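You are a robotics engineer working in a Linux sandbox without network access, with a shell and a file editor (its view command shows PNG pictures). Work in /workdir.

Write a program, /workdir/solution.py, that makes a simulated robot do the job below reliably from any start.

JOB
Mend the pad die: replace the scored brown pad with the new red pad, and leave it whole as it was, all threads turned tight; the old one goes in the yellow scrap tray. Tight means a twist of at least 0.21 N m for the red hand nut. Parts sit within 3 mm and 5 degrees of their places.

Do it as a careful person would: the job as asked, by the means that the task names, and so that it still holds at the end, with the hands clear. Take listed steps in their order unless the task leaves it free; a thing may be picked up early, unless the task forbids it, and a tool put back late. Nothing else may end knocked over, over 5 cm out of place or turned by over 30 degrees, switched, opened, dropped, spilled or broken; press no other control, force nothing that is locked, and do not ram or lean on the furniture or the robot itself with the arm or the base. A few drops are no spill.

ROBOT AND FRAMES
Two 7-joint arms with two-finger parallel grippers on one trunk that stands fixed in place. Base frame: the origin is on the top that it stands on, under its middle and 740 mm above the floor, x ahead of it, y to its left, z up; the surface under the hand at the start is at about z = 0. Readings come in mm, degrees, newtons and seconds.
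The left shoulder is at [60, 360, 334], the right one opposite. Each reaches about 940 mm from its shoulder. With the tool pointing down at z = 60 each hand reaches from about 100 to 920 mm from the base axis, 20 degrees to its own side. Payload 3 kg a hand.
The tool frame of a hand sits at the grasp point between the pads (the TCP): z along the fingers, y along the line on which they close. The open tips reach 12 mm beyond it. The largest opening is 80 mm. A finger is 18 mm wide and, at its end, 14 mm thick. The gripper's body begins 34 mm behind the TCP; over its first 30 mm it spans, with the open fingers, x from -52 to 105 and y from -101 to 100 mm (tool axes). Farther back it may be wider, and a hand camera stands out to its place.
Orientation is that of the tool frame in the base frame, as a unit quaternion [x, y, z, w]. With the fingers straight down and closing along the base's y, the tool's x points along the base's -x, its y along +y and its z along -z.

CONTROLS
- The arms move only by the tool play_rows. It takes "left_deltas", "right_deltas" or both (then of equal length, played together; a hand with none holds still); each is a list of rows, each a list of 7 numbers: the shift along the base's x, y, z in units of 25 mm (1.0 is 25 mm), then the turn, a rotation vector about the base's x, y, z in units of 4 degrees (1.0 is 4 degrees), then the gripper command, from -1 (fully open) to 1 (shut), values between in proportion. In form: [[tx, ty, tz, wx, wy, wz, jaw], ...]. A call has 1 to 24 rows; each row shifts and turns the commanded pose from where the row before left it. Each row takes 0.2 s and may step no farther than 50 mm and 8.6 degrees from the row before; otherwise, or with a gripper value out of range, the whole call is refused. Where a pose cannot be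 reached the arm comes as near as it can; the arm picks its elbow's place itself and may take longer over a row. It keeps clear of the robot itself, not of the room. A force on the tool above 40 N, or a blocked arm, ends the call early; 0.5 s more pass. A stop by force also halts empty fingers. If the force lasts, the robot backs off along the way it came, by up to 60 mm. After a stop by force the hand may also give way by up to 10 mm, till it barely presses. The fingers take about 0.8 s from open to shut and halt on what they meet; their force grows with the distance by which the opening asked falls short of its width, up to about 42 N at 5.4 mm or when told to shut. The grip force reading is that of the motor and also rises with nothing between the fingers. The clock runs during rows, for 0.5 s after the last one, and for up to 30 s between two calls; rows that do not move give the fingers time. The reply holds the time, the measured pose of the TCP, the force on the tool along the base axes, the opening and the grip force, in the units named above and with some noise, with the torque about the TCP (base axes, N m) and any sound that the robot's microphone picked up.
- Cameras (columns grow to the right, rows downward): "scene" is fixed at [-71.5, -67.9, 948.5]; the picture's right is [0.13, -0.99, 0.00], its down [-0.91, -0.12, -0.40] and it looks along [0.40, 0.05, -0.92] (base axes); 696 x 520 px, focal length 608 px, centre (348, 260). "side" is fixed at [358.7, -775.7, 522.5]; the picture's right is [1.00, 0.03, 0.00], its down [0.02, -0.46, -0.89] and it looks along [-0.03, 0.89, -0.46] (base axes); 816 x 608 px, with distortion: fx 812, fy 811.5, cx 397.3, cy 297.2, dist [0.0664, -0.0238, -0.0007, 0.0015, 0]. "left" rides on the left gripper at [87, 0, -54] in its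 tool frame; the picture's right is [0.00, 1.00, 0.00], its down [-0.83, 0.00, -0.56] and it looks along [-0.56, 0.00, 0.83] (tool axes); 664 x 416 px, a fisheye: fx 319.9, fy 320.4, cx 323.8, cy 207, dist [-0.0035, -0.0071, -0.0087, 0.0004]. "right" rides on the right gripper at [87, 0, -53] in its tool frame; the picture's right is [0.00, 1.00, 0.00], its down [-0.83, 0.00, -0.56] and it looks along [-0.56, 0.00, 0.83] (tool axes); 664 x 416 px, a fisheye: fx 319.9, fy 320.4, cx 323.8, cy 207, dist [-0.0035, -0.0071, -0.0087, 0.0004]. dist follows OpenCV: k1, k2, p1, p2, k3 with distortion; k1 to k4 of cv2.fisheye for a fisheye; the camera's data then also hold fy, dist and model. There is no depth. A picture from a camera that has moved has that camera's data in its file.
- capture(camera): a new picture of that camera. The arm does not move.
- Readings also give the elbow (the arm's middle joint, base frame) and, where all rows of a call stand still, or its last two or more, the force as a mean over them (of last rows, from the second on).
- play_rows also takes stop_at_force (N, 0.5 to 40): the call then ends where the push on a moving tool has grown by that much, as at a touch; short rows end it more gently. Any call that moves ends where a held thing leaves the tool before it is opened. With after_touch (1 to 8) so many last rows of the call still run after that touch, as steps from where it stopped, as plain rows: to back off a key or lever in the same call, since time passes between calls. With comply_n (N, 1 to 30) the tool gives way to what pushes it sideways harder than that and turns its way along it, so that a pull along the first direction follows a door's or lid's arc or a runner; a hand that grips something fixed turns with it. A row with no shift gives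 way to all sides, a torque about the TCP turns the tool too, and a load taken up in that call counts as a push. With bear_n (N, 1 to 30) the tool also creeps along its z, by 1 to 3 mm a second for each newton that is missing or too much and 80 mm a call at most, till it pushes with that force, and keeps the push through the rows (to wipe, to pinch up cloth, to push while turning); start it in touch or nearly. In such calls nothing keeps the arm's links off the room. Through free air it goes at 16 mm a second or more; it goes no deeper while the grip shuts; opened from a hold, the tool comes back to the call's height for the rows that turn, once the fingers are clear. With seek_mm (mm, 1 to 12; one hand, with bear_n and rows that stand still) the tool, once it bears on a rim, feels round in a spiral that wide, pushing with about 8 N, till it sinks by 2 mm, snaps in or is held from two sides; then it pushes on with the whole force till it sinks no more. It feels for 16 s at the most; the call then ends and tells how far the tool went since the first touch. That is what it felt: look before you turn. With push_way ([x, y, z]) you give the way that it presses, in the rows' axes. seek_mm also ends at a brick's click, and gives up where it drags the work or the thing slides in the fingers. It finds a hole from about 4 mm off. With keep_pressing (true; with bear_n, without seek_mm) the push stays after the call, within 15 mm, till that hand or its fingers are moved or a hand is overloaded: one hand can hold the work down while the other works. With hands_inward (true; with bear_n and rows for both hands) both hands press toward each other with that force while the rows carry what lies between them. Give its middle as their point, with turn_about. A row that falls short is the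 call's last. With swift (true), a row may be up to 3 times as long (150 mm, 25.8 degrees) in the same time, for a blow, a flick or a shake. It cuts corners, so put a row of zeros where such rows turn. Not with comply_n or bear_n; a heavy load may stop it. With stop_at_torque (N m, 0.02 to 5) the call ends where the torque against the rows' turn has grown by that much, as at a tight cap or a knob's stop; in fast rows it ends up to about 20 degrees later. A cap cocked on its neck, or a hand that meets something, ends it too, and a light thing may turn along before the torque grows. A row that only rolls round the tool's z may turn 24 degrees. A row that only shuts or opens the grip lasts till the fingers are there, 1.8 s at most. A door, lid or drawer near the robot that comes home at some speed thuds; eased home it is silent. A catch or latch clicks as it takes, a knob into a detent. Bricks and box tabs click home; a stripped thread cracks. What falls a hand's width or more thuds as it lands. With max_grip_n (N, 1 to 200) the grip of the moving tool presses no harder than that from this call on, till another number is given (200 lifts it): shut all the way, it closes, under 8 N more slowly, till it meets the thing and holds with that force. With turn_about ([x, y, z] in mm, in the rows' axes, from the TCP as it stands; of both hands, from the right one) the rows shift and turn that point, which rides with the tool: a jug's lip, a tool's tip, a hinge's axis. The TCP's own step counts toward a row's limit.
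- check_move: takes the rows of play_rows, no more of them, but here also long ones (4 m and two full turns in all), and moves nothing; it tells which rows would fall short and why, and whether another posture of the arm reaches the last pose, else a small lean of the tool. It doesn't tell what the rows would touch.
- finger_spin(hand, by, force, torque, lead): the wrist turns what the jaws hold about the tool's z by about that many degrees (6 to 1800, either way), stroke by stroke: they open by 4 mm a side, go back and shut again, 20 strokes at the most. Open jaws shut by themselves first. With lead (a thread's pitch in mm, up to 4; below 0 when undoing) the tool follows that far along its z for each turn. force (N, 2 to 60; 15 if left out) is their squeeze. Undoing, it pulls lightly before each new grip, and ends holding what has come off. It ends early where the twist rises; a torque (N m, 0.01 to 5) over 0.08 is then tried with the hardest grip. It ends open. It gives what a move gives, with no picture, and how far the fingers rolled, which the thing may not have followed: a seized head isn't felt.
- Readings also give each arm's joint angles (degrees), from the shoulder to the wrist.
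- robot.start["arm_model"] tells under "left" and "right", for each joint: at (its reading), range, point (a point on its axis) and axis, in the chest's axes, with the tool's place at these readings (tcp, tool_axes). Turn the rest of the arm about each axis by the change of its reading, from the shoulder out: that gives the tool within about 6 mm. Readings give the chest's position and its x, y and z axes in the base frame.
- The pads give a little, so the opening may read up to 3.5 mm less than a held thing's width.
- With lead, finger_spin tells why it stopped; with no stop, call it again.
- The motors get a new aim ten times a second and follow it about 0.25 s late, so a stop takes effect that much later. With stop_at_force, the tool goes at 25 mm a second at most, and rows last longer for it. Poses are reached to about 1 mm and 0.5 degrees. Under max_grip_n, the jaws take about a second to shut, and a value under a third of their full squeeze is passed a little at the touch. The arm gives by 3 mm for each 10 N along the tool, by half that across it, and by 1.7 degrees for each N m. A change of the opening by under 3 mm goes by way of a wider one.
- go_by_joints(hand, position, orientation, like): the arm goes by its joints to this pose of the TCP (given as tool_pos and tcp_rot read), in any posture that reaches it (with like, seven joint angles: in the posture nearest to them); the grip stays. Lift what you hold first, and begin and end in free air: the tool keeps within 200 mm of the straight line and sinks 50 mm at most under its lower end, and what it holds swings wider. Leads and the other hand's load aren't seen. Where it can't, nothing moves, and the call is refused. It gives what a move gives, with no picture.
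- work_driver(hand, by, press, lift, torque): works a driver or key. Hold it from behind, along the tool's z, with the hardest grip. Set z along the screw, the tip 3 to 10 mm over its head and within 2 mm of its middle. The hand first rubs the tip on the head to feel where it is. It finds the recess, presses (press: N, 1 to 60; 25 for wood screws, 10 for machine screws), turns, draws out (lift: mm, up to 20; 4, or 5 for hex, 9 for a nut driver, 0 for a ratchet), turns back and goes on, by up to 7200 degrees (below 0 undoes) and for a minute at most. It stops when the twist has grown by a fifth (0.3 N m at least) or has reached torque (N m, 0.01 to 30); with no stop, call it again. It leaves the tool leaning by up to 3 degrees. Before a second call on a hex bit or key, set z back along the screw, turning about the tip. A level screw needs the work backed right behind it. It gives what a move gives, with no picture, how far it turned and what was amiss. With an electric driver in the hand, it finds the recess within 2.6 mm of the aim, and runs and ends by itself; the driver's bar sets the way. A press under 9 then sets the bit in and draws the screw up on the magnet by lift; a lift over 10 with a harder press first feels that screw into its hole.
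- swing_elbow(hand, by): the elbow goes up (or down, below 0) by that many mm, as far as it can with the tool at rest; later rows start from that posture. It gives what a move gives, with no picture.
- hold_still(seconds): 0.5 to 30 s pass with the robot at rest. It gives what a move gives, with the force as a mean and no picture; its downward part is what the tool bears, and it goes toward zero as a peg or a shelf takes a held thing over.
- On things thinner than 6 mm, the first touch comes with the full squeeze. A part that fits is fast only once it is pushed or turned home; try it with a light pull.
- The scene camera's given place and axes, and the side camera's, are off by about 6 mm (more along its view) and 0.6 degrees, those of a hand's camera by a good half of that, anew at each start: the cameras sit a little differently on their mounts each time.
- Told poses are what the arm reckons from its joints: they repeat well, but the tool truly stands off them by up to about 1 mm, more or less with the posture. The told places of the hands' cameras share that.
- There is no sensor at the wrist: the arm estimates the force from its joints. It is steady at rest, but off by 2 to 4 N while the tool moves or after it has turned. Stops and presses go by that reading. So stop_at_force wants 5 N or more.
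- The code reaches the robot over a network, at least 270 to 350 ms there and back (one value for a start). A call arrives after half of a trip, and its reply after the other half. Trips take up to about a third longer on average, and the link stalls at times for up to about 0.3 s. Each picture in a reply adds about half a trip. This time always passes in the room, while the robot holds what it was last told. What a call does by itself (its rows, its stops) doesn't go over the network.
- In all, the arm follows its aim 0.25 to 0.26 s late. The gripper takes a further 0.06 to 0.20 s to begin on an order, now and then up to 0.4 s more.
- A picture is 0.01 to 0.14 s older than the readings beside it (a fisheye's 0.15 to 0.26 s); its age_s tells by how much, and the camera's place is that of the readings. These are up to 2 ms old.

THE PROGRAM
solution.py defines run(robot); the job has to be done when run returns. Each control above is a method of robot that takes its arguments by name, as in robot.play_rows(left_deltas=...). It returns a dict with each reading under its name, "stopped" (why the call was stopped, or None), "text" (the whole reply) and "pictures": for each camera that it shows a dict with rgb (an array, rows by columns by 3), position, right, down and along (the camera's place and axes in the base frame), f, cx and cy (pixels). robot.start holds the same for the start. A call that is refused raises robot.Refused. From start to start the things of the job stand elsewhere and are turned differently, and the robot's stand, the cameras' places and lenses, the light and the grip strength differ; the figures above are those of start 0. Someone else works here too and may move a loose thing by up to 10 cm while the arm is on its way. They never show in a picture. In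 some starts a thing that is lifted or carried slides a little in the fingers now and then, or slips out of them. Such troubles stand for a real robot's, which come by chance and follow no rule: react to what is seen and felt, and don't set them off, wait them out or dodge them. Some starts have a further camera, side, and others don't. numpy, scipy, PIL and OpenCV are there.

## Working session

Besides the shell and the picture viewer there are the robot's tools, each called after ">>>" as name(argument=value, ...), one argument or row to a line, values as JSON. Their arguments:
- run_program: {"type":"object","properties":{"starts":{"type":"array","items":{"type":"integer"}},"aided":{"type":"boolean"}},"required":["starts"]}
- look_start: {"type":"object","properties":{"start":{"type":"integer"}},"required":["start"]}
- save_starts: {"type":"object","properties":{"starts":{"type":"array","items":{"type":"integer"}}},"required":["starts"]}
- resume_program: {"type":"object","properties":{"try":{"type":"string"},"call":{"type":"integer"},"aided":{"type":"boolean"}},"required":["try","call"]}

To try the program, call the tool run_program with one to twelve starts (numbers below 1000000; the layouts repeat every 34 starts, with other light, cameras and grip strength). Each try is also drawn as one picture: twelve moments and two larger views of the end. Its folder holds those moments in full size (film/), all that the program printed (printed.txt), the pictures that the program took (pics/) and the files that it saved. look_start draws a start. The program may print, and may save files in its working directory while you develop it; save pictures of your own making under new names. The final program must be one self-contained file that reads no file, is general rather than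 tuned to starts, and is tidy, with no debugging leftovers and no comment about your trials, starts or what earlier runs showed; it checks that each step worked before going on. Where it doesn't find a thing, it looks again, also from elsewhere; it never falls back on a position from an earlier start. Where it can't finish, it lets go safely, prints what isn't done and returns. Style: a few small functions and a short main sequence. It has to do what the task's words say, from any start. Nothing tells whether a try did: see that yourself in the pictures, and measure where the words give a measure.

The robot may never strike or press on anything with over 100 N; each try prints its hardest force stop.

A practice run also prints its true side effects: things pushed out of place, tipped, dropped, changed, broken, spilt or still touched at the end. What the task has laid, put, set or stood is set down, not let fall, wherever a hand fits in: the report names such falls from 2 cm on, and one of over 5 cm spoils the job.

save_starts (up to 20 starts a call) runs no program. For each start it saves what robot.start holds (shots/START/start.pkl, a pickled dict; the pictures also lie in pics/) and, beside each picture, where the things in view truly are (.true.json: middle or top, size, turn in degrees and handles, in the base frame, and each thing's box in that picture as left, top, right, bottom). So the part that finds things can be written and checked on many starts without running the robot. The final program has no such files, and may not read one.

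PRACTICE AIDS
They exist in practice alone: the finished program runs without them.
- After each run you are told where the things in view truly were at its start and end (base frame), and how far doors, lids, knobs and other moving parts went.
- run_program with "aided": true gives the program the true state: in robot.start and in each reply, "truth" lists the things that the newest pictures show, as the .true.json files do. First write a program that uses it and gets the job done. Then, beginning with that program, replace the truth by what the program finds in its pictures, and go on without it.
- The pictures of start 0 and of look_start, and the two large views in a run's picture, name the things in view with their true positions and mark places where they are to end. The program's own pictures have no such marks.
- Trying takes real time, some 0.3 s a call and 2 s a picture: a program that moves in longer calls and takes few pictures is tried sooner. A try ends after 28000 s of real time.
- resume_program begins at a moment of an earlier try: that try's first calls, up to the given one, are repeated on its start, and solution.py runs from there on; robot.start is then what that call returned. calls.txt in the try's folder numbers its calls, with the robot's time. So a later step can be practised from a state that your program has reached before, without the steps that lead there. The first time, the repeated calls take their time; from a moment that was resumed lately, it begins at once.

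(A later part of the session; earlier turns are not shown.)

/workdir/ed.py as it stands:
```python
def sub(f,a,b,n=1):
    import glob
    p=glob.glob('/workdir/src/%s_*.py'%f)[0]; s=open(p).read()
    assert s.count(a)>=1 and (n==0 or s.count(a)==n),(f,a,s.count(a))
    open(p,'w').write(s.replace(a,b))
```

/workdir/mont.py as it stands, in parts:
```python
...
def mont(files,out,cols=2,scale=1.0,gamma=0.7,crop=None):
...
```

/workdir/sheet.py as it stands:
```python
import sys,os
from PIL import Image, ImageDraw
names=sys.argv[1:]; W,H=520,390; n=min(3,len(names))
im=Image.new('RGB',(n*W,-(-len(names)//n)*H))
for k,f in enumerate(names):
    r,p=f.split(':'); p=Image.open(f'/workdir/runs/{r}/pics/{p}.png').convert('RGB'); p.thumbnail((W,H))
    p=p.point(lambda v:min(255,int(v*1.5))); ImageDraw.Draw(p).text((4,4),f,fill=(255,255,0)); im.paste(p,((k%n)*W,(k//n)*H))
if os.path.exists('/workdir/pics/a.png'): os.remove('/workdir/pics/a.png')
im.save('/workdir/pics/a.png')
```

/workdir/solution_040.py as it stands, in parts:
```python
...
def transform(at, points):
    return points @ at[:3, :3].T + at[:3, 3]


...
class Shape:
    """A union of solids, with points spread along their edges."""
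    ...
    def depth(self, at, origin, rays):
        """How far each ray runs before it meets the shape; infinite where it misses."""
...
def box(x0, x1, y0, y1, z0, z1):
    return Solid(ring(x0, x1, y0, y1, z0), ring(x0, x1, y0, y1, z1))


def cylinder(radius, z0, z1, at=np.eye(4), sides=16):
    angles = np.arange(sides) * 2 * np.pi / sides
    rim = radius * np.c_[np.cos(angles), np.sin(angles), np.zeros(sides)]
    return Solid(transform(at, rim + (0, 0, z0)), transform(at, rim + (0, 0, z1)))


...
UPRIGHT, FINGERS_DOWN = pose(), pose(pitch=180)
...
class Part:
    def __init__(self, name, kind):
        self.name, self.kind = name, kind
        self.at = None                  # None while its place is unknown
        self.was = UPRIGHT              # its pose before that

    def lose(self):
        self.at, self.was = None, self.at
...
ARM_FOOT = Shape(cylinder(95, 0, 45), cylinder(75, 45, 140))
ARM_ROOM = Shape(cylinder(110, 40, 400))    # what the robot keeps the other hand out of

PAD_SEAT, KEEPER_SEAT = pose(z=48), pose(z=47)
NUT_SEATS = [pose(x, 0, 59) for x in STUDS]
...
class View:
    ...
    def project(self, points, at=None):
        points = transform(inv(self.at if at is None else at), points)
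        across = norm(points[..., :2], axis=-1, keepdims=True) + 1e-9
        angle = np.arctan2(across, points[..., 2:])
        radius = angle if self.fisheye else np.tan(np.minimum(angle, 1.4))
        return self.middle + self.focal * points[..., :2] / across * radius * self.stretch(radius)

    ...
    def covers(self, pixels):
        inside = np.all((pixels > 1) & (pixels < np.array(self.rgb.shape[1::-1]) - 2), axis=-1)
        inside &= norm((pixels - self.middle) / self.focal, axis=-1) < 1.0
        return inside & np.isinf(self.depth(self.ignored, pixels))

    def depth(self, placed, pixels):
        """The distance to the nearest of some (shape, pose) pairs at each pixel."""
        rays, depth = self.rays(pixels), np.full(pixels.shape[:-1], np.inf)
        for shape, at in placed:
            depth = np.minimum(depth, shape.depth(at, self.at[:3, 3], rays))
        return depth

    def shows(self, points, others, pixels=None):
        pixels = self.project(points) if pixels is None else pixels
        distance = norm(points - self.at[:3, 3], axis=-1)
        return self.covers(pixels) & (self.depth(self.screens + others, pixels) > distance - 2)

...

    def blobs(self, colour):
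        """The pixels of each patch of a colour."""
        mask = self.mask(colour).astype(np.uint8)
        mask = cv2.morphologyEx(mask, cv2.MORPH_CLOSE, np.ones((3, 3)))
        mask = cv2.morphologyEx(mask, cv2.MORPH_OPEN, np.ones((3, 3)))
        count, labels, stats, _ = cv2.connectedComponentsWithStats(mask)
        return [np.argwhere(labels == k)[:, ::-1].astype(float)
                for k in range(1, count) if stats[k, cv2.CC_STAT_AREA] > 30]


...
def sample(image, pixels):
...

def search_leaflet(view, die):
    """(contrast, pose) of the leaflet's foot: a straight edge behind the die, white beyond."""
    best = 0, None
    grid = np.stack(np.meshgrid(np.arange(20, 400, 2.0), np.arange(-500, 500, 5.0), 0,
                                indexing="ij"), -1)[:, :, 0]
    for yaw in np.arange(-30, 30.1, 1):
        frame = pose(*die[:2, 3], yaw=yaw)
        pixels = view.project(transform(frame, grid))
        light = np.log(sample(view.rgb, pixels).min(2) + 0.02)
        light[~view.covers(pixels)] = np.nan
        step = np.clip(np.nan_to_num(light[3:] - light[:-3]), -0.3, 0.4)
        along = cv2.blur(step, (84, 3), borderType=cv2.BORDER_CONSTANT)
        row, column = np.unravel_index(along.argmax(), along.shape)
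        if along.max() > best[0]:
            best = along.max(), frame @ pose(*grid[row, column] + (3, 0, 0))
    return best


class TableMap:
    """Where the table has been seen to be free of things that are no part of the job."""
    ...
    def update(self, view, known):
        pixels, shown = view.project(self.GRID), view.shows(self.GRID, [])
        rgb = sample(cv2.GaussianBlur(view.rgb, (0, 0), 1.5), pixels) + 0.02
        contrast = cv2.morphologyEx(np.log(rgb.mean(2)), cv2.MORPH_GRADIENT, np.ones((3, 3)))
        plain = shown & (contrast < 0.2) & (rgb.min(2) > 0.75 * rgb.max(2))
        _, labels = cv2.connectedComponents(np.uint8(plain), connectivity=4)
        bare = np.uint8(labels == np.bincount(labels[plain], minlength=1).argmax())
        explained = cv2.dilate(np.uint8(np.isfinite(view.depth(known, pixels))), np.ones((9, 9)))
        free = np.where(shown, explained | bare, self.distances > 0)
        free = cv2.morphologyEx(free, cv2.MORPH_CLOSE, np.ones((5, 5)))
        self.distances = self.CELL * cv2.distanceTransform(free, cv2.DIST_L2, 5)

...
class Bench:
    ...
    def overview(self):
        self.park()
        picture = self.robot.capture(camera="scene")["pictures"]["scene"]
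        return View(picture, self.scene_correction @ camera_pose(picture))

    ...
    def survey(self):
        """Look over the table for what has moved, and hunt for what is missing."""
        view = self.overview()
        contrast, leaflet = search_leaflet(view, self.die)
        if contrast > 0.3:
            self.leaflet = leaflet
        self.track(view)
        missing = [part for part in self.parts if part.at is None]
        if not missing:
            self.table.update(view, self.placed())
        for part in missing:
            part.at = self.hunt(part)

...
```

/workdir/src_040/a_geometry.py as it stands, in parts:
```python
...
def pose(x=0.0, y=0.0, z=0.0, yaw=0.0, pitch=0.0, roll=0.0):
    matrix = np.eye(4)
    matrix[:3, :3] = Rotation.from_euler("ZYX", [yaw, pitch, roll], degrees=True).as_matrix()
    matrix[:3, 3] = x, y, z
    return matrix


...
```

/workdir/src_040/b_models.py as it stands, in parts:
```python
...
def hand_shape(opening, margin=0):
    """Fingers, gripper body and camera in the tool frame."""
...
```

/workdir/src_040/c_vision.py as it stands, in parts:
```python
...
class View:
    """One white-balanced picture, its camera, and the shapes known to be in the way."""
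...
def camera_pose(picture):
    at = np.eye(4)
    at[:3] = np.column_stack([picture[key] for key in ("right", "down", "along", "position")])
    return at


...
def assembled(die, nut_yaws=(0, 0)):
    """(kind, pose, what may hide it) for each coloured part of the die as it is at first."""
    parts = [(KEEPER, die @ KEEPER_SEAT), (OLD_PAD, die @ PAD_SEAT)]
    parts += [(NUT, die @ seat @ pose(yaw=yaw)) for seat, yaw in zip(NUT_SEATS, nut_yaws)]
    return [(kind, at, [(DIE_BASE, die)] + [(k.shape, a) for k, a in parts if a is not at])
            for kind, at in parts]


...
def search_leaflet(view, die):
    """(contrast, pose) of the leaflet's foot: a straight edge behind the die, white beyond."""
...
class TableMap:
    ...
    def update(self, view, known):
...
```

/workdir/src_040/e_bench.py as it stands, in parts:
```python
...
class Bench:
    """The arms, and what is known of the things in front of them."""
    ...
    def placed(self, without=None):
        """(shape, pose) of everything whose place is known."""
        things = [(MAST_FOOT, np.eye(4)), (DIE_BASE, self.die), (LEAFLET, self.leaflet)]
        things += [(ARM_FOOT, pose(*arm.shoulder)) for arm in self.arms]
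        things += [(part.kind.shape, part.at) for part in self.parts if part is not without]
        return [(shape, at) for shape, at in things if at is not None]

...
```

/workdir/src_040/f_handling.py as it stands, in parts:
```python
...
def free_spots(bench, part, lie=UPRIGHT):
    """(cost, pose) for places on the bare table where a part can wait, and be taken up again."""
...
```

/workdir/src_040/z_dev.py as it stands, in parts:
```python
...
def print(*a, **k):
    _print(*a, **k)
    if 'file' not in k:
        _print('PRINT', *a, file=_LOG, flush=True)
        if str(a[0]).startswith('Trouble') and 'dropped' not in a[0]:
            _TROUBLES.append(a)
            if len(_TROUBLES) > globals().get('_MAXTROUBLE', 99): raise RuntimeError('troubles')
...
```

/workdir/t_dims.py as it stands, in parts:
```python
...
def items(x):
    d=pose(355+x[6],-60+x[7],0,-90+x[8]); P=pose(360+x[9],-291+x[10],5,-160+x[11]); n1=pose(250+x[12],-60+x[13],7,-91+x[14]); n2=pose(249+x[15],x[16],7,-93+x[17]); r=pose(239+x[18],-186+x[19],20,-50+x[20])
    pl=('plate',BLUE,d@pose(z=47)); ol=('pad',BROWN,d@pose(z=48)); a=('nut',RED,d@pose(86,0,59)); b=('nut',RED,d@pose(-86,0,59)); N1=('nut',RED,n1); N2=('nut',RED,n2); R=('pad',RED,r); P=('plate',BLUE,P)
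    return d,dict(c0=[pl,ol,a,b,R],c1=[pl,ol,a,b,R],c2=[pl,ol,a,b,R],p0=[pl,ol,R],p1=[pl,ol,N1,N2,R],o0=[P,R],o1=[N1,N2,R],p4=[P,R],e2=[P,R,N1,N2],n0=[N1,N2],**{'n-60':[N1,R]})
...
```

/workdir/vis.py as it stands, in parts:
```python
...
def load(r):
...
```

View /workdir/pics/a.png

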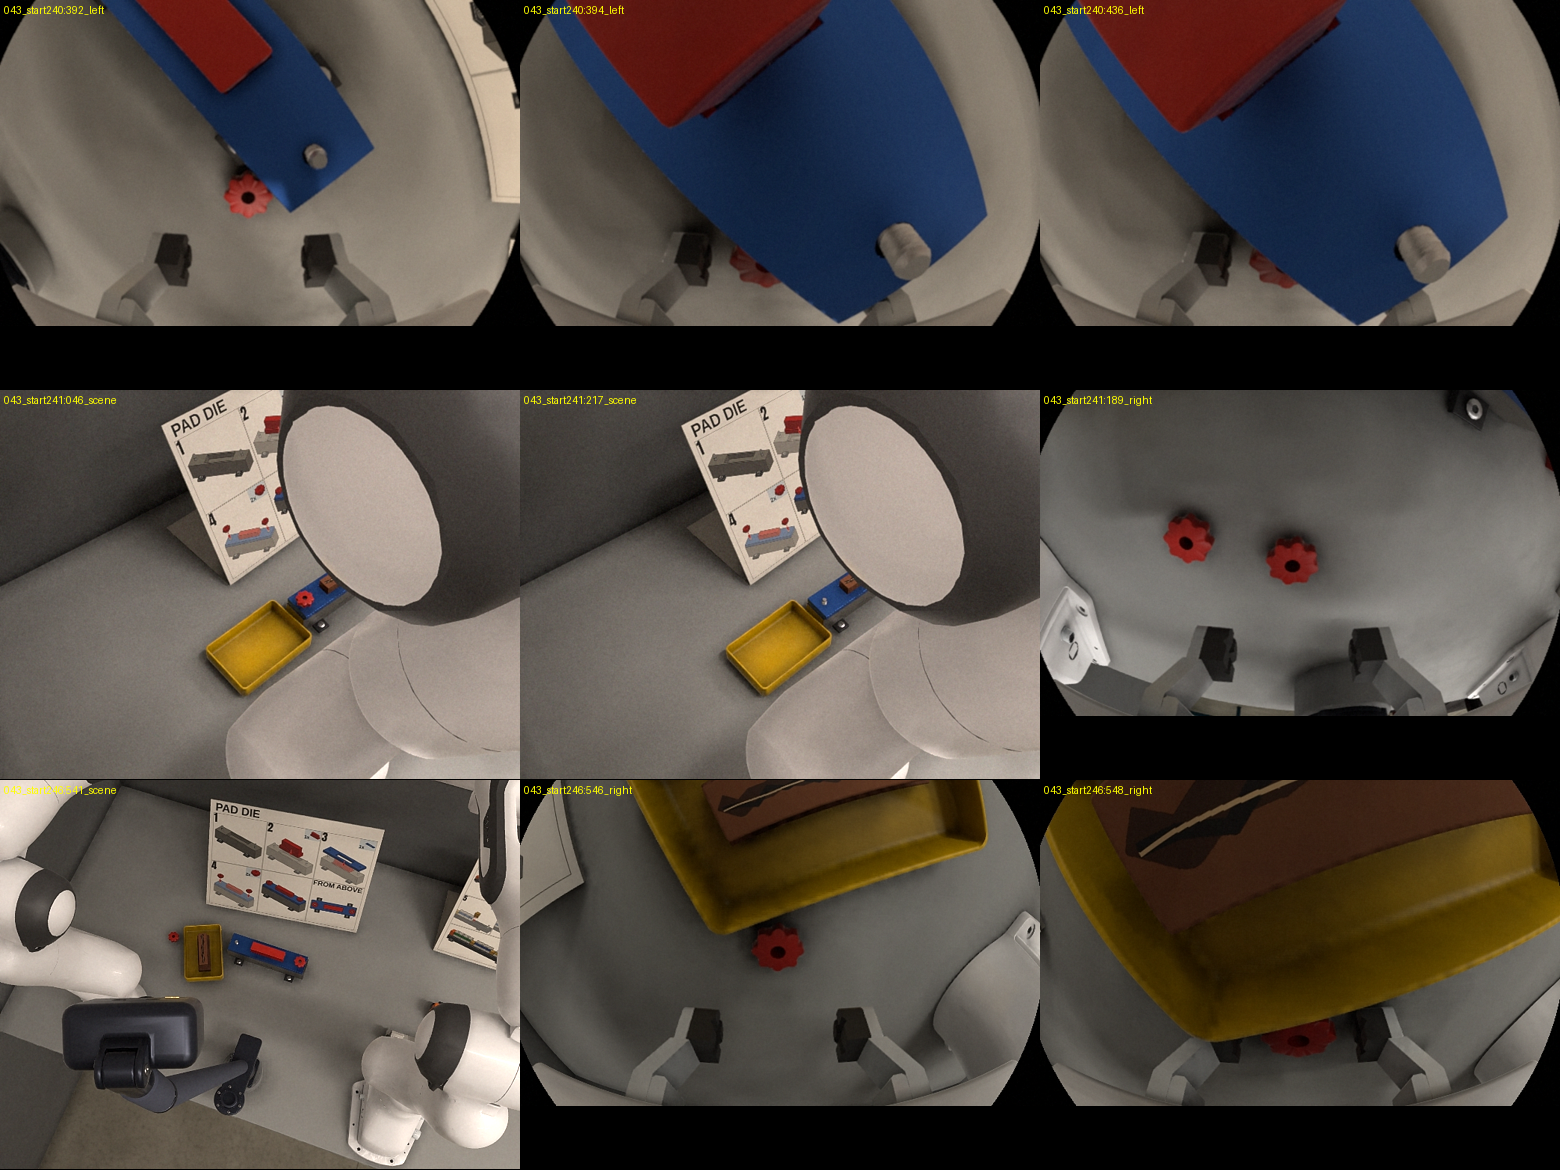

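```bash
cd /workdir && ls shots | sort -n | tr '\n' ' ' | cut -c1-600; echo; python - <<'E'
import json,glob,numpy as np
seen={}
for f in glob.glob('runs/*/pics/000_scene.json')+glob.glob('shots/*/pics/*scene.json'):
    s=int(f.split('/')[1].split('start')[-1]); j=json.load(open(f)); seen[s]=j
print(len(seen), list(j.keys()))
P=np.array([seen[s]['position'] for s in sorted(seen)])
print(np.percentile(P,[0,5,25,50,75,95,100],axis=0).round())
d={s:min(np.linalg.norm(np.array(j['position'])-(33,y,659)) for y in (360,-360)) for s,j in seen.items()}
for s in sorted(d,key=d.get)[:14]: print(s,round(d[s]),np.round(seen[s]['position']),np.round(seen[s]['along'],2),round(seen[s]['f']))
E
```

```text
0 1 2 3 4 5 6 7 8 9 10 11 12 13 14 15 16 17 18 19 20 21 22 23 24 25 26 27 28 29 30 31 32 33 

131 ['position', 'right', 'down', 'along', 'f', 'cx', 'cy', 'age_s']
[[-221. -250.  777.]
 [-115. -212.  886.]
 [ -38.  -68.  964.]
 [  33.    5.  996.]
 [ 103.   89. 1038.]
 [ 283.  178. 1268.]
 [ 460.  554. 1382.]]
83 199 [ -43. -250.  806.] [ 0.46  0.44 -0.77] 524
241 238 [-39. 554. 777.] [ 0.46 -0.38 -0.8 ] 714
91 292 [  73. -228.  917.] [ 0.27  0.34 -0.9 ] 637
231 336 [  22. -212.  961.] [ 0.39  0.18 -0.9 ] 607
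16 352 [  49.  292. 1004.] [ 0.25 -0.33 -0.91] 714
11 353 [  79. -135.  927.] [ 0.32  0.33 -0.89] 571
27 353 [ 68. 186. 964.] [ 0.32 -0.36 -0.88] 564
45 354 [ 18. 111. 911.] [ 0.4  -0.   -0.92] 633
240 358 [  20. -132.  935.] [ 0.3   0.2  -0.93] 460
209 362 [  78. -237.  996.] [ 0.3   0.26 -0.92] 536
28 362 [115. 223. 984.] [ 0.2  -0.33 -0.92] 549
30 364 [ 32. 191. 981.] [ 0.29 -0.29 -0.91] 614
5 374 [  15. -171.  981.] [ 0.32  0.12 -0.94] 546
215 377 [123. 162. 968.] [ 0.2  -0.11 -0.97] 611
```

```bash
cd /workdir && cat mont.py; ls runs/043_start241/pics | grep png | head -22 | tr '\n' ' '; cat runs/043_start241/pics/050_left.json; cat > t241.py <<'E'
from vis import *
import json
def pic(run,n): return {**json.load(open(f'/workdir/runs/{run}/pics/{n}.json')),'rgb':cv2.imread(f'/workdir/runs/{run}/pics/{n}.png')[...,::-1]}
b=Bench(_R); run='043_start241'
def hv(n):
    p=pic(run,n); a=b.arms['right' in n]; return View(p,None,[(hand_shape(80),camera_pose(p)@inv(a.mounting))])
b.die=pose(305,90,0,-90); b.tray.at=pose(302,273,15,93); b.new_pad.at=pose(332,-78,20,-163)
for p,(_,at,_) in zip(b.parts,assembled(b.die)): p.at=at
S=View(pic(run,'046_scene')); L=hv('050_left'); Rr=hv('057_right')
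for v in S,L,Rr: c,at=search_leaflet(v,b.die); print(c,P(at))
b.leaflet=search_leaflet(L,b.die)[1]
ims=[]
for v in Rr,L,S:
    b.table.update(v,b.placed()); ims.append(cv2.resize(np.uint8(np.clip(b.table.distances*3+60*(b.table.distances>0),0,255)).T[::-1,::-1],None,fx=2,fy=2,interpolation=0))
    print(len(free_spots(b,b.keeper)))
top=np.hstack([cv2.resize(np.uint8(np.clip(v.rgb*120,0,255)),(480,320)) for v in (Rr,L,S)])[...,::-1]
cv2.imwrite('pics/a.png',np.vstack([top,cv2.cvtColor(np.hstack(ims),cv2.COLOR_GRAY2BGR)]))
E
rm -f pics/a.png; python t241.py
```

```text
import sys,numpy as np,cv2
from PIL import Image
def mont(files,out,cols=2,scale=1.0,gamma=0.7,crop=None):
    ims=[]
    for f in files:
        im=np.array(Image.open(f).convert('RGB')) if isinstance(f,str) else f
        if crop: im=im[crop[1]:crop[3],crop[0]:crop[2]]
        im=(255*(im/255.)**gamma).astype(np.uint8)
        im=cv2.resize(im,None,fx=scale,fy=scale,interpolation=cv2.INTER_CUBIC if scale>1 else cv2.INTER_AREA)
        if isinstance(f,str): cv2.putText(im,f.split('/')[-1][:-4],(3,14),0,0.5,(0,255,0),1)
        ims.append(im)
    h=max(i.shape[0] for i in ims);w=max(i.shape[1] for i in ims)
    rows=(len(ims)+cols-1)//cols
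    W=np.zeros((rows*h,cols*w,3),np.uint8)
    for k,i in enumerate(ims): W[k//cols*h:k//cols*h+i.shape[0],k%cols*w:k%cols*w+i.shape[1]]=i
    Image.fromarray(W).save(out)
if __name__=='__main__':
    mont(sys.argv[4:],sys.argv[1],int(sys.argv[2]),float(sys.argv[3]))
000_left.png 000_right.png 000_scene.png 000_side.png 003_scene.png 007_left.png 012_right.png 019_left.png 022_left.png 024_left.png 027_left.png 034_right.png 037_right.png 039_right.png 042_right.png 046_scene.png 050_left.png 057_right.png 061_scene.png 068_right.png 070_right.png 114_right.png {"position": [351.8, -26.6, 384.1], "right": [0.9659, -0.2586, 0.0082], "down": [-0.2187, -0.7991, 0.56], "along": [-0.1384, -0.5427, -0.8285], "f": 319.9, "cx": 323.8, "cy": 207.0, "fy": 320.4, "dist": [-0.0035, -0.0071, -0.0087, 0.0004], "model": "fisheye", "age_s": 0.233}Traceback (most recent call last):
  File "/workdir/t241.py", line 4, in <module>
    b=Bench(_R); run='043_start241'
            ^^
NameError: name '_R' is not defined
```

View /workdir/pics/a.png

```text
The path /workdir/pics/a.png does not exist. Please provide a valid path.
```

```bash
cd /workdir && sed -i 's/^from vis import \*/from vis import *\nfrom vis import _R/' t241.py && python t241.py
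```

```text
0.2082924 [359.  216.5   0. ] y-4 t0
0.17926894 [ 481.3 -236.2    0. ] y3 t0
0.311272 [349.7 189.2   0. ] y-1 t0
64
64
64
```

View /workdir/pics/a.png

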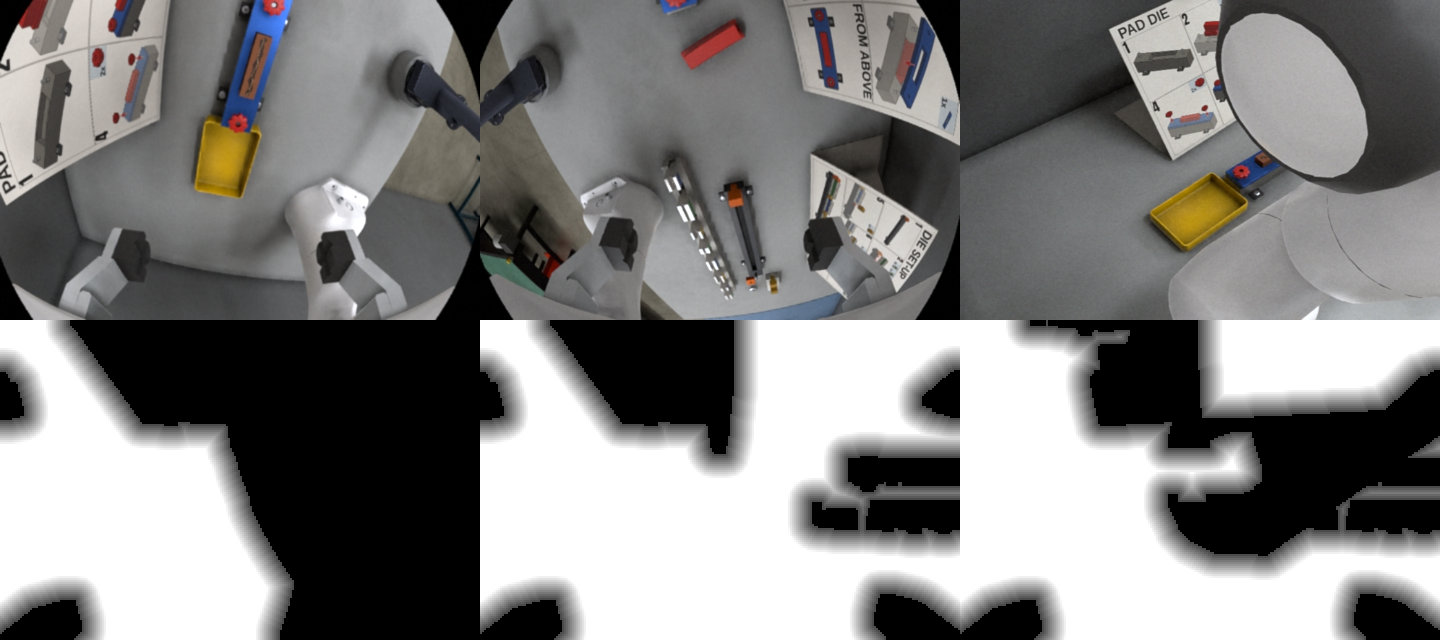

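```bash
cd /workdir && sed -n 336,360p runs/043_start240/calls.txt | tr '\n' ';'; ls runs/043_start240/pics | head -8; cat > solution.py <<'E'
import numpy as np
from scipy.spatial.transform import Rotation
def show(r):
    R = (Rotation.from_quat(r['left_tcp_rot']) * Rotation.from_quat([0, 1, 0, 0])).as_euler('ZYX', degrees=True)
    print(r['left_tool_pos'], R.round(1), r['left_opening'], r['left_gripper_force'], r['left_contact_force'], r['left_ft_torque'], (r.get('stopped') or '')[:70])
def run(robot):
    r = robot.start; show(r); print(r['left_tcp_rot']); print([(t['name'], t.get('centre'), t.get('yaw'), t.get('tilt')) for t in r.get('truth', [])])
    show(robot.hold_still(seconds=1))
    o = r['left_opening']
    try: robot.capture(camera='side')
    except robot.Refused as e: print(e)
    while o > 16:
        o -= 3.2
        r = robot.play_rows(left_deltas=[[0] * 6 + [1 - o / 40]] * 3); show(r)
        if r['stopped']: robot.capture(camera='left')
    print([(t['name'], t.get('centre'), t.get('yaw'), t.get('tilt')) for t in robot.capture(camera='left').get('truth', [])])
E
```

```text
336 771.5 s capture;337 772.1 s check_move;338 776.2 s play_rows;339 776.5 s capture;340 777.1 s check_move;341 781.2 s play_rows;342 781.6 s capture;343 796.0 s check_move;344 796.4 s check_move;345 802.6 s play_rows;346 803.6 s play_rows;347 804.0 s capture;348 808.4 s play_rows;349 808.8 s capture;350 810.9 s play_rows;351 816.6 s check_move;352 816.9 s check_move;353 819.0 s play_rows;354 819.3 s capture;355 823.7 s play_rows;356 824.0 s capture;357 825.6 s play_rows;358 826.9 s play_rows;359 828.0 s play_rows;360 831.4 s play_rows;000_left.json
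000_left.png
000_right.json
000_right.png
000_scene.json
000_scene.png
000_side.json
000_side.png
```

>>> resume_program(
  try="043_start240",
  call=369,
  aided=true,
)

```text
start 240: the program ran to its end; ended at 874 s after 14 calls; force stops 3, the hardest at 40 N; side effects: pd nut1 is still touched; picture: runs/044_start240/film.png
truly, at the start (base frame, mm): new red pad middle [251.0, -180.0, 20.0], turned -13.0 degrees; keeper plate middle [305.0, -10.0, 47.0], turned -90.0 degrees; red hand nut middle [305.0, 76.0, 59.0], turned -90.0 degrees; red hand nut middle [305.0, -96.0, 59.0], turned -90.0 degrees; scored brown pad middle [305.0, -10.0, 48.0], turned -90.0 degrees; yellow scrap tray top [315.0, 215.0, 4.0], turned -90.0 degrees; pad die leaflet middle [535.0, -80.0, 133.0], turned -91.0 degrees; yellow scrap tray middle [315.0, 215.0, 15.0], turned -90.0 degrees
truly, at the end (base frame, mm): new red pad middle [305.0, -10.0, 48.0], turned 90.0 degrees; keeper plate middle [305.0, -10.0, 47.0], turned -90.0 degrees; red hand nut middle [220.0, 179.0, 7.0], turned 0.0 degrees; red hand nut middle [259.0, -108.0, 7.0], turned 50.0 degrees; scored brown pad middle [314.0, 195.0, 24.0], turned -91.0 degrees; yellow scrap tray top [315.0, 215.0, 4.0], turned -90.0 degrees; blue banded die middle [200.0, -380.0, 32.0], turned -90.0 degrees; pad die leaflet middle [535.0, -80.0, 133.0], turned -91.0 degrees; yellow scrap tray middle [315.0, 215.0, 15.0], turned -90.0 degrees; green banded die middle [200.0, -456.0, 32.0], turned -90.0 degrees; yellow banded die middle [200.0, -530.0, 32.0], turned -90.0 degrees
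[257.8, -108.6, 15.8] [-130.1   15.2   -0. ] 49.0 0.2 [0.4, 0.3, 0.1] [0.08, 0.14, -0.01] 
[0.899, 0.418, 0.12, -0.056]
[('new red pad', [305.0, -10.0, 48.0], 90.0, 0), ('keeper plate', [305.0, -10.0, 47.0], -90.0, 0), ('red hand nut', [220.0, 179.0, 7.0], 0.0, 0), ('red hand nut', [258.0, -108.0, 7.0], 50.0, 0), ('scored brown pad', [314.0, 195.0, 24.0], -91.0, 0), ('yellow scrap tray', None, -90.0, None), ('pad die leaflet', [535.0, -80.0, 133.0], -91.0, 0), ('blue banded die', [200.0, -380.0, 32.0], -90.0, 0), ('yellow scrap tray', [315.0, 215.0, 15.0], -90.0, 0), ('green banded die', [200.0, -456.0, 32.0], -90.0, 0)]
[257.8, -108.6, 15.7] [-130.1   15.2   -0. ] 49.0 0.1 [0.2, 0.2, 0.1] [0.12, 0.15, -0.01] 
[258.0, -109.0, 15.9] [-130.2   15.1    0.2] 46.1 1.0 [1.0, -1.5, -0.2] [0.09, 0.16, -0.04] 
[257.8, -109.1, 15.9] [-130.2   15.1    0.2] 42.2 0.1 [-0.5, -0.3, -0.4] [0.1, 0.11, -0.08] 
[257.8, -109.1, 15.9] [-130.2   15.1    0.2] 39.0 0.0 [-0.3, 0.4, -0.4] [0.05, 0.1, -0.07] 
[257.8, -109.1, 15.9] [-130.2   15.1    0.2] 36.2 0.1 [0.3, 0.9, -0.6] [0.07, 0.15, -0.08] 
[257.9, -109.1, 15.9] [-130.2   15.1    0.2] 33.3 0.1 [0.1, 0.9, -0.6] [0.06, 0.13, -0.08] 
[257.9, -109.1, 15.8] [-130.2   15.1    0.2] 30.1 0.1 [0.1, 1.0, -0.6] [0.05, 0.13, -0.07] 
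[257.9, -109.1, 15.8] [-130.2   15.1    0.2] 29.4 13.9 [0.1, 1.0, -0.6] [0.06, 0.12, -0.08] 
[257.9, -109.1, 15.8] [-130.2   15.1    0.2] 29.1 33.3 [0.1, 0.9, -0.7] [0.07, 0.12, -0.08] 
[257.9, -109.1, 15.8] [-130.2   15.1    0.2] 29.1 43.6 [0.1, 1.0, -0.8] [0.07, 0.12, -0.08] 
[257.9, -109.1, 15.8] [-130.2   15.1    0.2] 29.1 43.0 [0.0, 1.0, -0.8] [0.06, 0.08, -0.08] 
[257.9, -109.1, 15.8] [-130.2   15.1    0.2] 29.1 43.7 [-0.1, 1.0, -0.9] [0.06, 0.08, -0.08] 
[('new red pad', [305.0, -10.0, 48.0], 90.0, 0), ('keeper plate', [305.0, -10.0, 47.0], -90.0, 0), ('red hand nut', [220.0, 179.0, 7.0], 0.0, 0), ('red hand nut', [259.0, -108.0, 7.0], 50.0, 0), ('scored brown pad', [314.0, 195.0, 24.0], -91.0, 0), ('yellow scrap tray', None, -90.0, None), ('blue banded die', [200.0, -380.0, 32.0], -90.0, 0), ('pad die leaflet', [535.0, -80.0, 133.0], -91.0, 0), ('yellow scrap tray', [315.0, 215.0, 15.0], -90.0, 0), ('green banded die', [200.0, -456.0, 32.0], -90.0, 0)]
```

```bash
cd /workdir && cat > solution.py <<'E'
import numpy as np
from scipy.spatial.transform import Rotation
def show(n, r):
    R = (Rotation.from_quat(r['left_tcp_rot']) * Rotation.from_quat([0, 1, 0, 0])).as_euler('ZYX', degrees=True)
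    print(n, r['left_tool_pos'], R.round(1), r['left_opening'], r['left_gripper_force'], r['left_contact_force'], (r.get('stopped') or '')[:18])
def run(robot):
    def jaws(o, d=(0, 0, 0), n=2, **k): return robot.play_rows(left_deltas=[[*(np.array(d) / 25).tolist(), 0, 0, 0, 1 - o / 40]] + [[0] * 6 + [1 - o / 40]] * (n - 1), **k)
    home = np.array(robot.start['left_tool_pos'])
    def back(d=(0, 0, 0)):
        r = jaws(49); show('  open', jaws(49, home + d - r['left_tool_pos']))
    r = jaws(0); show('fast', r); print(r['text'][:300]); back()
    show('fast', jaws(0)); back()
    show('pre', jaws(33)); show('two-stage', jaws(0)); back()
    show('to 24', jaws(24)); show('two-stage', jaws(0)); back()
    show('to 27', jaws(27)); show('two-stage', jaws(0)); back((0, 0, 1.2))
    show('fast +1.2', jaws(0)); back((0, 0, 2.4))
    show('fast +2.4', jaws(0)); back((0, 0, 4))
    show('fast +4', jaws(0)); back()
    show('fast', jaws(0)); back()
    show('max grip', jaws(0, max_grip_n=30)); back()
    for k in range(8): show('down', jaws(49, (0, 0, -0.4), stop_at_force=5))
E
```

```text
(no output)
```

>>> resume_program(
  try="043_start240",
  call=369,
  aided=true,
)

```text
start 240: the program ran to its end; ended at 915 s after 41 calls; force stops 0; side effects: none; picture: runs/045_start240/film.png
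truly, at the start (base frame, mm): new red pad middle [251.0, -180.0, 20.0], turned -13.0 degrees; keeper plate middle [305.0, -10.0, 47.0], turned -90.0 degrees; red hand nut middle [305.0, 76.0, 59.0], turned -90.0 degrees; red hand nut middle [305.0, -96.0, 59.0], turned -90.0 degrees; scored brown pad middle [305.0, -10.0, 48.0], turned -90.0 degrees; yellow scrap tray top [315.0, 215.0, 4.0], turned -90.0 degrees; pad die leaflet middle [535.0, -80.0, 133.0], turned -91.0 degrees; yellow scrap tray middle [315.0, 215.0, 15.0], turned -90.0 degrees
truly, at the end (base frame, mm): new red pad middle [305.0, -10.0, 48.0], turned 90.0 degrees; keeper plate middle [305.0, -10.0, 47.0], turned -90.0 degrees; red hand nut middle [220.0, 179.0, 7.0], turned 0.0 degrees; red hand nut middle [259.0, -108.0, 7.0], turned 49.0 degrees; scored brown pad middle [314.0, 195.0, 24.0], turned -91.0 degrees; yellow scrap tray top [315.0, 215.0, 4.0], turned -90.0 degrees; blue banded die middle [200.0, -380.0, 32.0], turned -90.0 degrees; pad die leaflet middle [535.0, -80.0, 133.0], turned -91.0 degrees; yellow scrap tray middle [315.0, 215.0, 15.0], turned -90.0 degrees; green banded die middle [200.0, -456.0, 32.0], turned -90.0 degrees; yellow banded die middle [200.0, -530.0, 32.0], turned -90.0 degrees
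 29.1
left_gripper_force: 44.2
left_joint angles: [68.1, 31.6, 0.6, 126.7, -26.6, 31.7, -
  open [257.1, -108.0, 15.7] [-130.1   15.1    0.2] 49.0 0.1 [-0.8, 0.8, -0.5] 
fast [257.3, -108.7, 15.8] [-130.2   15.1    0. ] 29.1 43.8 [0.2, 0.5, -0.5] 
  open [257.4, -108.7, 15.8] [-130.2   15.1    0. ] 49.0 0.1 [0.3, 0.6, -0.2] 
pre [257.4, -108.7, 15.8] [-130.2   15.1    0. ] 33.0 0.0 [0.3, 0.9, -0.2] 
two-stage [257.5, -108.9, 15.3] [-130.1   15.1    0.2] 29.1 43.7 [1.0, 1.3, 0.6] 
  open [257.9, -108.9, 16.4] [-130.2   15.1    0.2] 49.0 0.0 [0.1, 1.7, -1.0] 
to 24 [257.9, -108.8, 16.4] [-130.1   15.1    0.2] 29.1 25.7 [0.1, 2.0, -1.3] 
two-stage [257.9, -108.8, 16.4] [-130.1   15.1    0.2] 29.1 43.0 [0.0, 1.8, -1.4] 
  open [257.8, -109.0, 15.6] [-130.1   15.1    0.2] 49.0 0.0 [-0.5, 1.4, -0.6] 
to 27 [257.3, -108.5, 15.6] [-130.2   15.1    0.2] 29.4 13.3 [0.5, 1.8, 0.0] 
two-stage [257.4, -108.6, 15.5] [-130.2   15.1    0.2] 29.1 42.0 [0.5, 1.7, -0.1] 
  open [257.5, -108.5, 16.2] [-130.2   15.1    0.2] 49.0 0.0 [0.7, 2.3, 0.0] 
fast +1.2 [257.8, -108.7, 16.2] [-130.4   15.     0.2] 28.8 44.0 [-2.2, 0.6, 0.8] 
  open [257.3, -107.8, 18.1] [-1.304e+02  1.500e+01  1.000e-01] 49.0 0.2 [0.5, 1.6, -0.4] 
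fast +2.4 [257.4, -108.7, 18.4] [-1.302e+02  1.490e+01 -1.000e-01] 28.8 43.9 [-0.7, 2.1, 0.3] 
  open [257.8, -108.3, 19.8] [-1.302e+02  1.490e+01 -1.000e-01] 49.0 0.1 [-0.2, 1.5, -0.3] 
fast +4 [257.3, -108.4, 19.9] [-130.4   15.    -0. ] 28.8 43.6 [0.0, 0.4, -0.2] 
  open [257.6, -108.2, 15.6] [-130.3   15.    -0. ] 48.6 0.1 [1.0, 0.9, 0.7] 
fast [257.2, -108.1, 15.5] [-130.4   14.8    0. ] 29.1 44.2 [1.2, 1.4, -0.3] 
  open [257.8, -109.0, 15.5] [-130.4   14.8    0. ] 49.0 0.0 [0.9, 2.5, -1.2] 
max grip [257.8, -108.9, 15.4] [-130.4   14.8    0. ] 29.1 28.2 [0.9, 2.4, -1.1] 
  open [257.2, -108.2, 16.2] [-130.4   14.8    0. ] 49.3 0.0 [1.9, 2.2, -1.0] 
down [257.2, -108.2, 16.1] [-130.4   15.    -0. ] 49.3 0.0 [0.0, 0.1, 0.0] 
down [257.2, -108.0, 15.4] [-130.4   15.    -0. ] 49.3 0.1 [0.9, 0.1, 0.0] 
down [257.2, -108.1, 15.4] [-130.4   14.8    0. ] 49.3 0.1 [0.0, -0.1, 0.0] 
down [257.2, -108.2, 14.4] [-130.4   15.    -0. ] 49.3 0.1 [-0.5, -0.2, 0.3] 
down [257.2, -108.1, 14.4] [-130.4   15.    -0. ] 49.3 0.0 [-0.1, 0.1, -0.1] 
down [257.1, -108.3, 14.2] [-130.4   14.8    0. ] 49.3 0.0 [-0.6, 0.2, 2.4] 
down [257.1, -108.3, 14.2] [-130.4   14.8    0. ] 49.3 0.0 [-0.3, -0.2, 2.4] 
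down [257.1, -108.3, 14.2] [-130.4   14.8    0. ] 49.3 0.1 [-0.3, 0.5, 3.3]
```

```bash
cd /workdir && cat > solution.py <<'E'
import numpy as np
from scipy.spatial.transform import Rotation
np.set_printoptions(suppress=True)
def show(n, r):
    R = (Rotation.from_quat(r['left_tcp_rot']) * Rotation.from_quat([0, 1, 0, 0])).as_euler('ZYX', degrees=True)
    print(n, r['left_tool_pos'], R.round(1), r['left_opening'], r['left_contact_force'], (r.get('stopped') or '')[:18]); return r
def run(robot):
    home = np.array(robot.start['left_tool_pos']); s = [robot.start]
    def to(name, d, n, **k):
        step = (home + d - s[0]['left_tool_pos']) / n / 25
        s[0] = show(name, robot.play_rows(left_deltas=[[*step.tolist(), 0, 0, 0, 1 - 49 / 40]] * n + [[0] * 6 + [1 - 49 / 40]], **k))
    for n in (2, 2, 6, 6, 12, 3, 2):
        to('up in %d' % n, (0, 0, 60), n)
        if s[0]['stopped']: robot.capture(camera='left'); robot.capture(camera='side'); to('  on', (0, 0, 60), 10)
        to('  down', (0, 0, 0), 15, stop_at_force=6)
E
```

```text
(no output)
```

>>> resume_program(
  try="043_start240",
  call=369,
  aided=true,
)

```text
start 240: the program ran to its end; ended at 905 s after 20 calls; force stops 2, the hardest at 40 N; side effects: none; picture: runs/046_start240/film.png
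truly, at the start (base frame, mm): new red pad middle [251.0, -180.0, 20.0], turned -13.0 degrees; keeper plate middle [305.0, -10.0, 47.0], turned -90.0 degrees; red hand nut middle [305.0, 76.0, 59.0], turned -90.0 degrees; red hand nut middle [305.0, -96.0, 59.0], turned -90.0 degrees; scored brown pad middle [305.0, -10.0, 48.0], turned -90.0 degrees; yellow scrap tray top [315.0, 215.0, 4.0], turned -90.0 degrees; pad die leaflet middle [535.0, -80.0, 133.0], turned -91.0 degrees; yellow scrap tray middle [315.0, 215.0, 15.0], turned -90.0 degrees
truly, at the end (base frame, mm): new red pad middle [305.0, -10.0, 48.0], turned 90.0 degrees; keeper plate middle [305.0, -10.0, 47.0], turned -90.0 degrees; red hand nut middle [220.0, 179.0, 7.0], turned 0.0 degrees; red hand nut middle [258.0, -108.0, 7.0], turned 50.0 degrees; scored brown pad middle [314.0, 195.0, 24.0], turned -91.0 degrees; yellow scrap tray top [315.0, 215.0, 4.0], turned -90.0 degrees; blue banded die middle [200.0, -380.0, 32.0], turned -90.0 degrees; pad die leaflet middle [535.0, -80.0, 133.0], turned -91.0 degrees; yellow scrap tray middle [315.0, 215.0, 15.0], turned -90.0 degrees; green banded die middle [200.0, -456.0, 32.0], turned -90.0 degrees; yellow banded die middle [200.0, -530.0, 32.0], turned -90.0 degrees
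up in 2 [257.6, -108.9, 75.6] [-130.1   15.1    0.2] 49.0 [-0.3, 1.7, -0.7] 
  down [257.4, -109.1, 15.6] [-130.1   15.2   -0. ] 49.0 [0.5, -0.5, 0.4] 
up in 2 [257.6, -108.0, 75.6] [-130.1   15.1    0.2] 49.0 [1.5, -1.3, 0.8] 
  down [257.8, -108.4, 16.1] [-130.1   15.2   -0. ] 49.0 [-0.7, 1.0, 0.4] 
up in 6 [257.4, -108.2, 74.7] [-130.1   15.2   -0. ] 49.0 [-0.1, 0.9, -1.5] 
  down [258.2, -108.5, 16.4] [-130.1   15.2   -0. ] 49.0 [-0.8, -0.6, 1.0] 
up in 6 [256.0, -108.0, 25.7] [-130.1   15.1    0. ] 49.0 [-1.5, -0.9, -0.5] stopped in row 3 (
  on [258.1, -108.7, 75.3] [-130.1   15.2   -0. ] 49.0 [0.6, 0.4, -0.3] 
  down [257.8, -109.4, 15.4] [-130.1   15.2   -0. ] 49.0 [-0.4, -0.2, 1.3] 
up in 12 [257.7, -107.7, 74.9] [-130.1   15.2   -0. ] 49.0 [0.1, -0.8, 0.6] 
  down [258.5, -109.3, 17.0] [-130.1   15.2   -0. ] 49.0 [-2.0, -0.8, 1.1] 
up in 3 [257.1, -108.0, 75.7] [-130.1   15.1    0. ] 49.0 [-1.0, -1.1, 0.2] 
  down [257.0, -108.7, 15.3] [-130.1   15.2   -0. ] 49.0 [0.4, 0.4, 1.4] 
up in 2 [256.4, -108.0, 26.4] [-130.1   15.1    0.2] 49.0 [0.5, 0.1, 1.3] stopped in row 2 (
  on [257.3, -109.0, 75.8] [-130.1   15.2   -0. ] 49.0 [0.3, 1.3, -1.1] 
  down [257.5, -109.1, 15.5] [-130.1   15.2   -0. ] 49.0 [0.3, 0.2, 2.0]
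```

```bash
cd /workdir && cp solution_040.py solution.py && cat ed.py
python - <<'E'
from ed import sub
sub('b','''ARM_ROOM = Shape(cylinder(110, 40, 400))    # what the robot keeps the other hand out of
''','''ARM_ROOM = Shape(cylinder(110, 40, 400))    # what the robot keeps the other hand out of
PARKED_ARM = Shape(box(-110, 70, -130, 130, 140, 720), box(0, 560, -125, 125, 500, 810))
''')
sub('b','''        self.was = UPRIGHT              # its pose before that
''','''        self.was = UPRIGHT              # its pose before that
        self.tried = []                 # tool poses at which a hand has not got hold of it
''')
sub('c','''    def blobs(self, colour):''','''    def greys(self):
        """The brightness of each pixel; not a number where it is coloured or shows the robot."""
        pixels = np.indices(self.rgb.shape[1::-1]).T
        grey = self.covers(pixels) & (self.hsv[..., 1] < 0.3)
        return np.where(grey & np.isinf(self.depth(self.screens, pixels)), self.rgb.min(2), np.nan)

    def blobs(self, colour):''')
sub('c','''def search_leaflet(view, die):
    """(contrast, pose) of the leaflet's foot: a straight edge behind the die, white beyond."""
    best = 0, None
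''','''def search_leaflet(views, die):
    """(contrast, pose) of the leaflet's foot: a straight edge behind the die, white beyond."""
    best, images = (0, None), [view.greys() for view in views]
''')
sub('c','''        pixels = view.project(transform(frame, grid))
        light = np.log(sample(view.rgb, pixels).min(2) + 0.02)
        light[~view.covers(pixels)] = np.nan
        step = np.clip(np.nan_to_num(light[3:] - light[:-3]), -0.3, 0.4)
        along = cv2.blur(step, (84, 3), borderType=cv2.BORDER_CONSTANT)
''','''        light = np.log([sample(image, view.project(transform(frame, grid))) + 0.02
                        for view, image in zip(views, images)])
        step = np.nan_to_num(np.fmax.reduce(light[:, 3:] - light[:, :-3]), nan=0.05)
        along = cv2.blur(np.clip(step, -0.3, 0.4), (84, 3), borderType=cv2.BORDER_CONSTANT)
''')
sub('c','''        plain = shown & (contrast < 0.2) & (rgb.min(2) > 0.75 * rgb.max(2))
''','''        plain = (contrast < 0.2) & (rgb.min(2) > 0.75 * rgb.max(2))
        plain = np.where(shown, plain, self.distances > 0)
''')
sub('e','''        return View(picture, self.scene_correction @ camera_pose(picture))''','''        arms = [(PARKED_ARM, pose(*arm.shoulder)) for arm in self.arms]
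        return View(picture, self.scene_correction @ camera_pose(picture), arms)''')
sub('e','search_leaflet(view, self.die)','search_leaflet([view], self.die)')
E
cat > tl.py <<'E'
from vis import *
from vis import _R
import json,os,re
def pic(run,n): return {**json.load(open(f'{run}/pics/{n}.json')),'rgb':cv2.imread(f'{run}/pics/{n}.png')[...,::-1]}
b=Bench(_R); ARMS=[(PARKED_ARM,pose(*a.shoulder)) for a in b.arms]
def hv(run,n):
    p=pic(run,n); a=b.arms['right' in n]; return View(p,None,[(hand_shape(80),camera_pose(p)@inv(a.mounting))])
def sv(run,n): return View(pic(run,n),None,ARMS)
def truth(s):
    T={}
    for f in glob.glob(f'/workdir/shots/{s%34}/pics/*.true.json'):
        j=json.load(open(f))
        for t in (j if isinstance(j,list) else j.get('things',j)):
            if 'centre' in t: T[t['name']]=t
    return T
def dataset():
    D={}
    for run in sorted(glob.glob('/workdir/runs/0[2-9][0-9]_start*')):
        names=sorted((f[:-4] for f in os.listdir(run+'/pics') if f.endswith('png') and not f.startswith('000')),key=lambda f:int(f.split('_')[0])) if os.path.isdir(run+'/pics') else []
        k=[i for i,n in enumerate(names) if 'scene' in n]
        if int(run.split('/')[-1][:3])>=22 and len(k)>2 and k[0]==0 and int(names[0][:3])<10 and 'left' in names[k[1]+1] and 'right' in names[k[1]+2]: D[int(run.split('start')[-1])]=(run,names[k[1]:k[1]+3])
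    return D
E
python - <<'E'
from tl import *
D=dataset(); print(len(D)); print(truth(3)['pad die leaflet'])
share={}
for s,(run,n) in D.items():
    v=sv(run,n[0]); g=TableMap.GRID[60:200:2,40:130:2]; share[s]=1-v.shows(g,[]).mean()
top=sorted(share,key=share.get)[::-1][:9]; print([(s,round(share[s],2)) for s in top])
ims=[]
for s in top:
    v=sv(D[s][0],D[s][1][0]); t=time.time(); g=v.greys(); t=time.time()-t
    im=np.uint8(np.clip(v.rgb*90,0,255)); m=np.uint8(np.isfinite(v.depth(v.screens,np.indices(v.rgb.shape[1::-1]).T))); im[m>cv2.erode(m,np.ones((5,5)))]=(0,255,0); ims.append(cv2.resize(im,(480,360)))
print(t); mont(ims,'/workdir/pics/b.png',3)
E
```

```text
def sub(f,a,b,n=1):
    import glob
    p=glob.glob('/workdir/src/%s_*.py'%f)[0]; s=open(p).read()
    assert s.count(a)>=1 and (n==0 or s.count(a)==n),(f,a,s.count(a))
    open(p,'w').write(s.replace(a,b))
73
{'name': 'pad die leaflet', 'centre': [551.0, 29.0, 133.0], 'size': [420.0, 193.0, 265.0], 'yaw': -86.0, 'tilt': 0, 'foot_top_z': [0.0, 265.0], 'box': [-9, 99, 256, 360]}
[(241, np.float64(0.99)), (83, np.float64(0.36)), (116, np.float64(0.33)), (103, np.float64(0.22)), (133, np.float64(0.2)), (120, np.float64(0.18)), (128, np.float64(0.15)), (229, np.float64(0.14)), (209, np.float64(0.13))]
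0.2925081253051758
```

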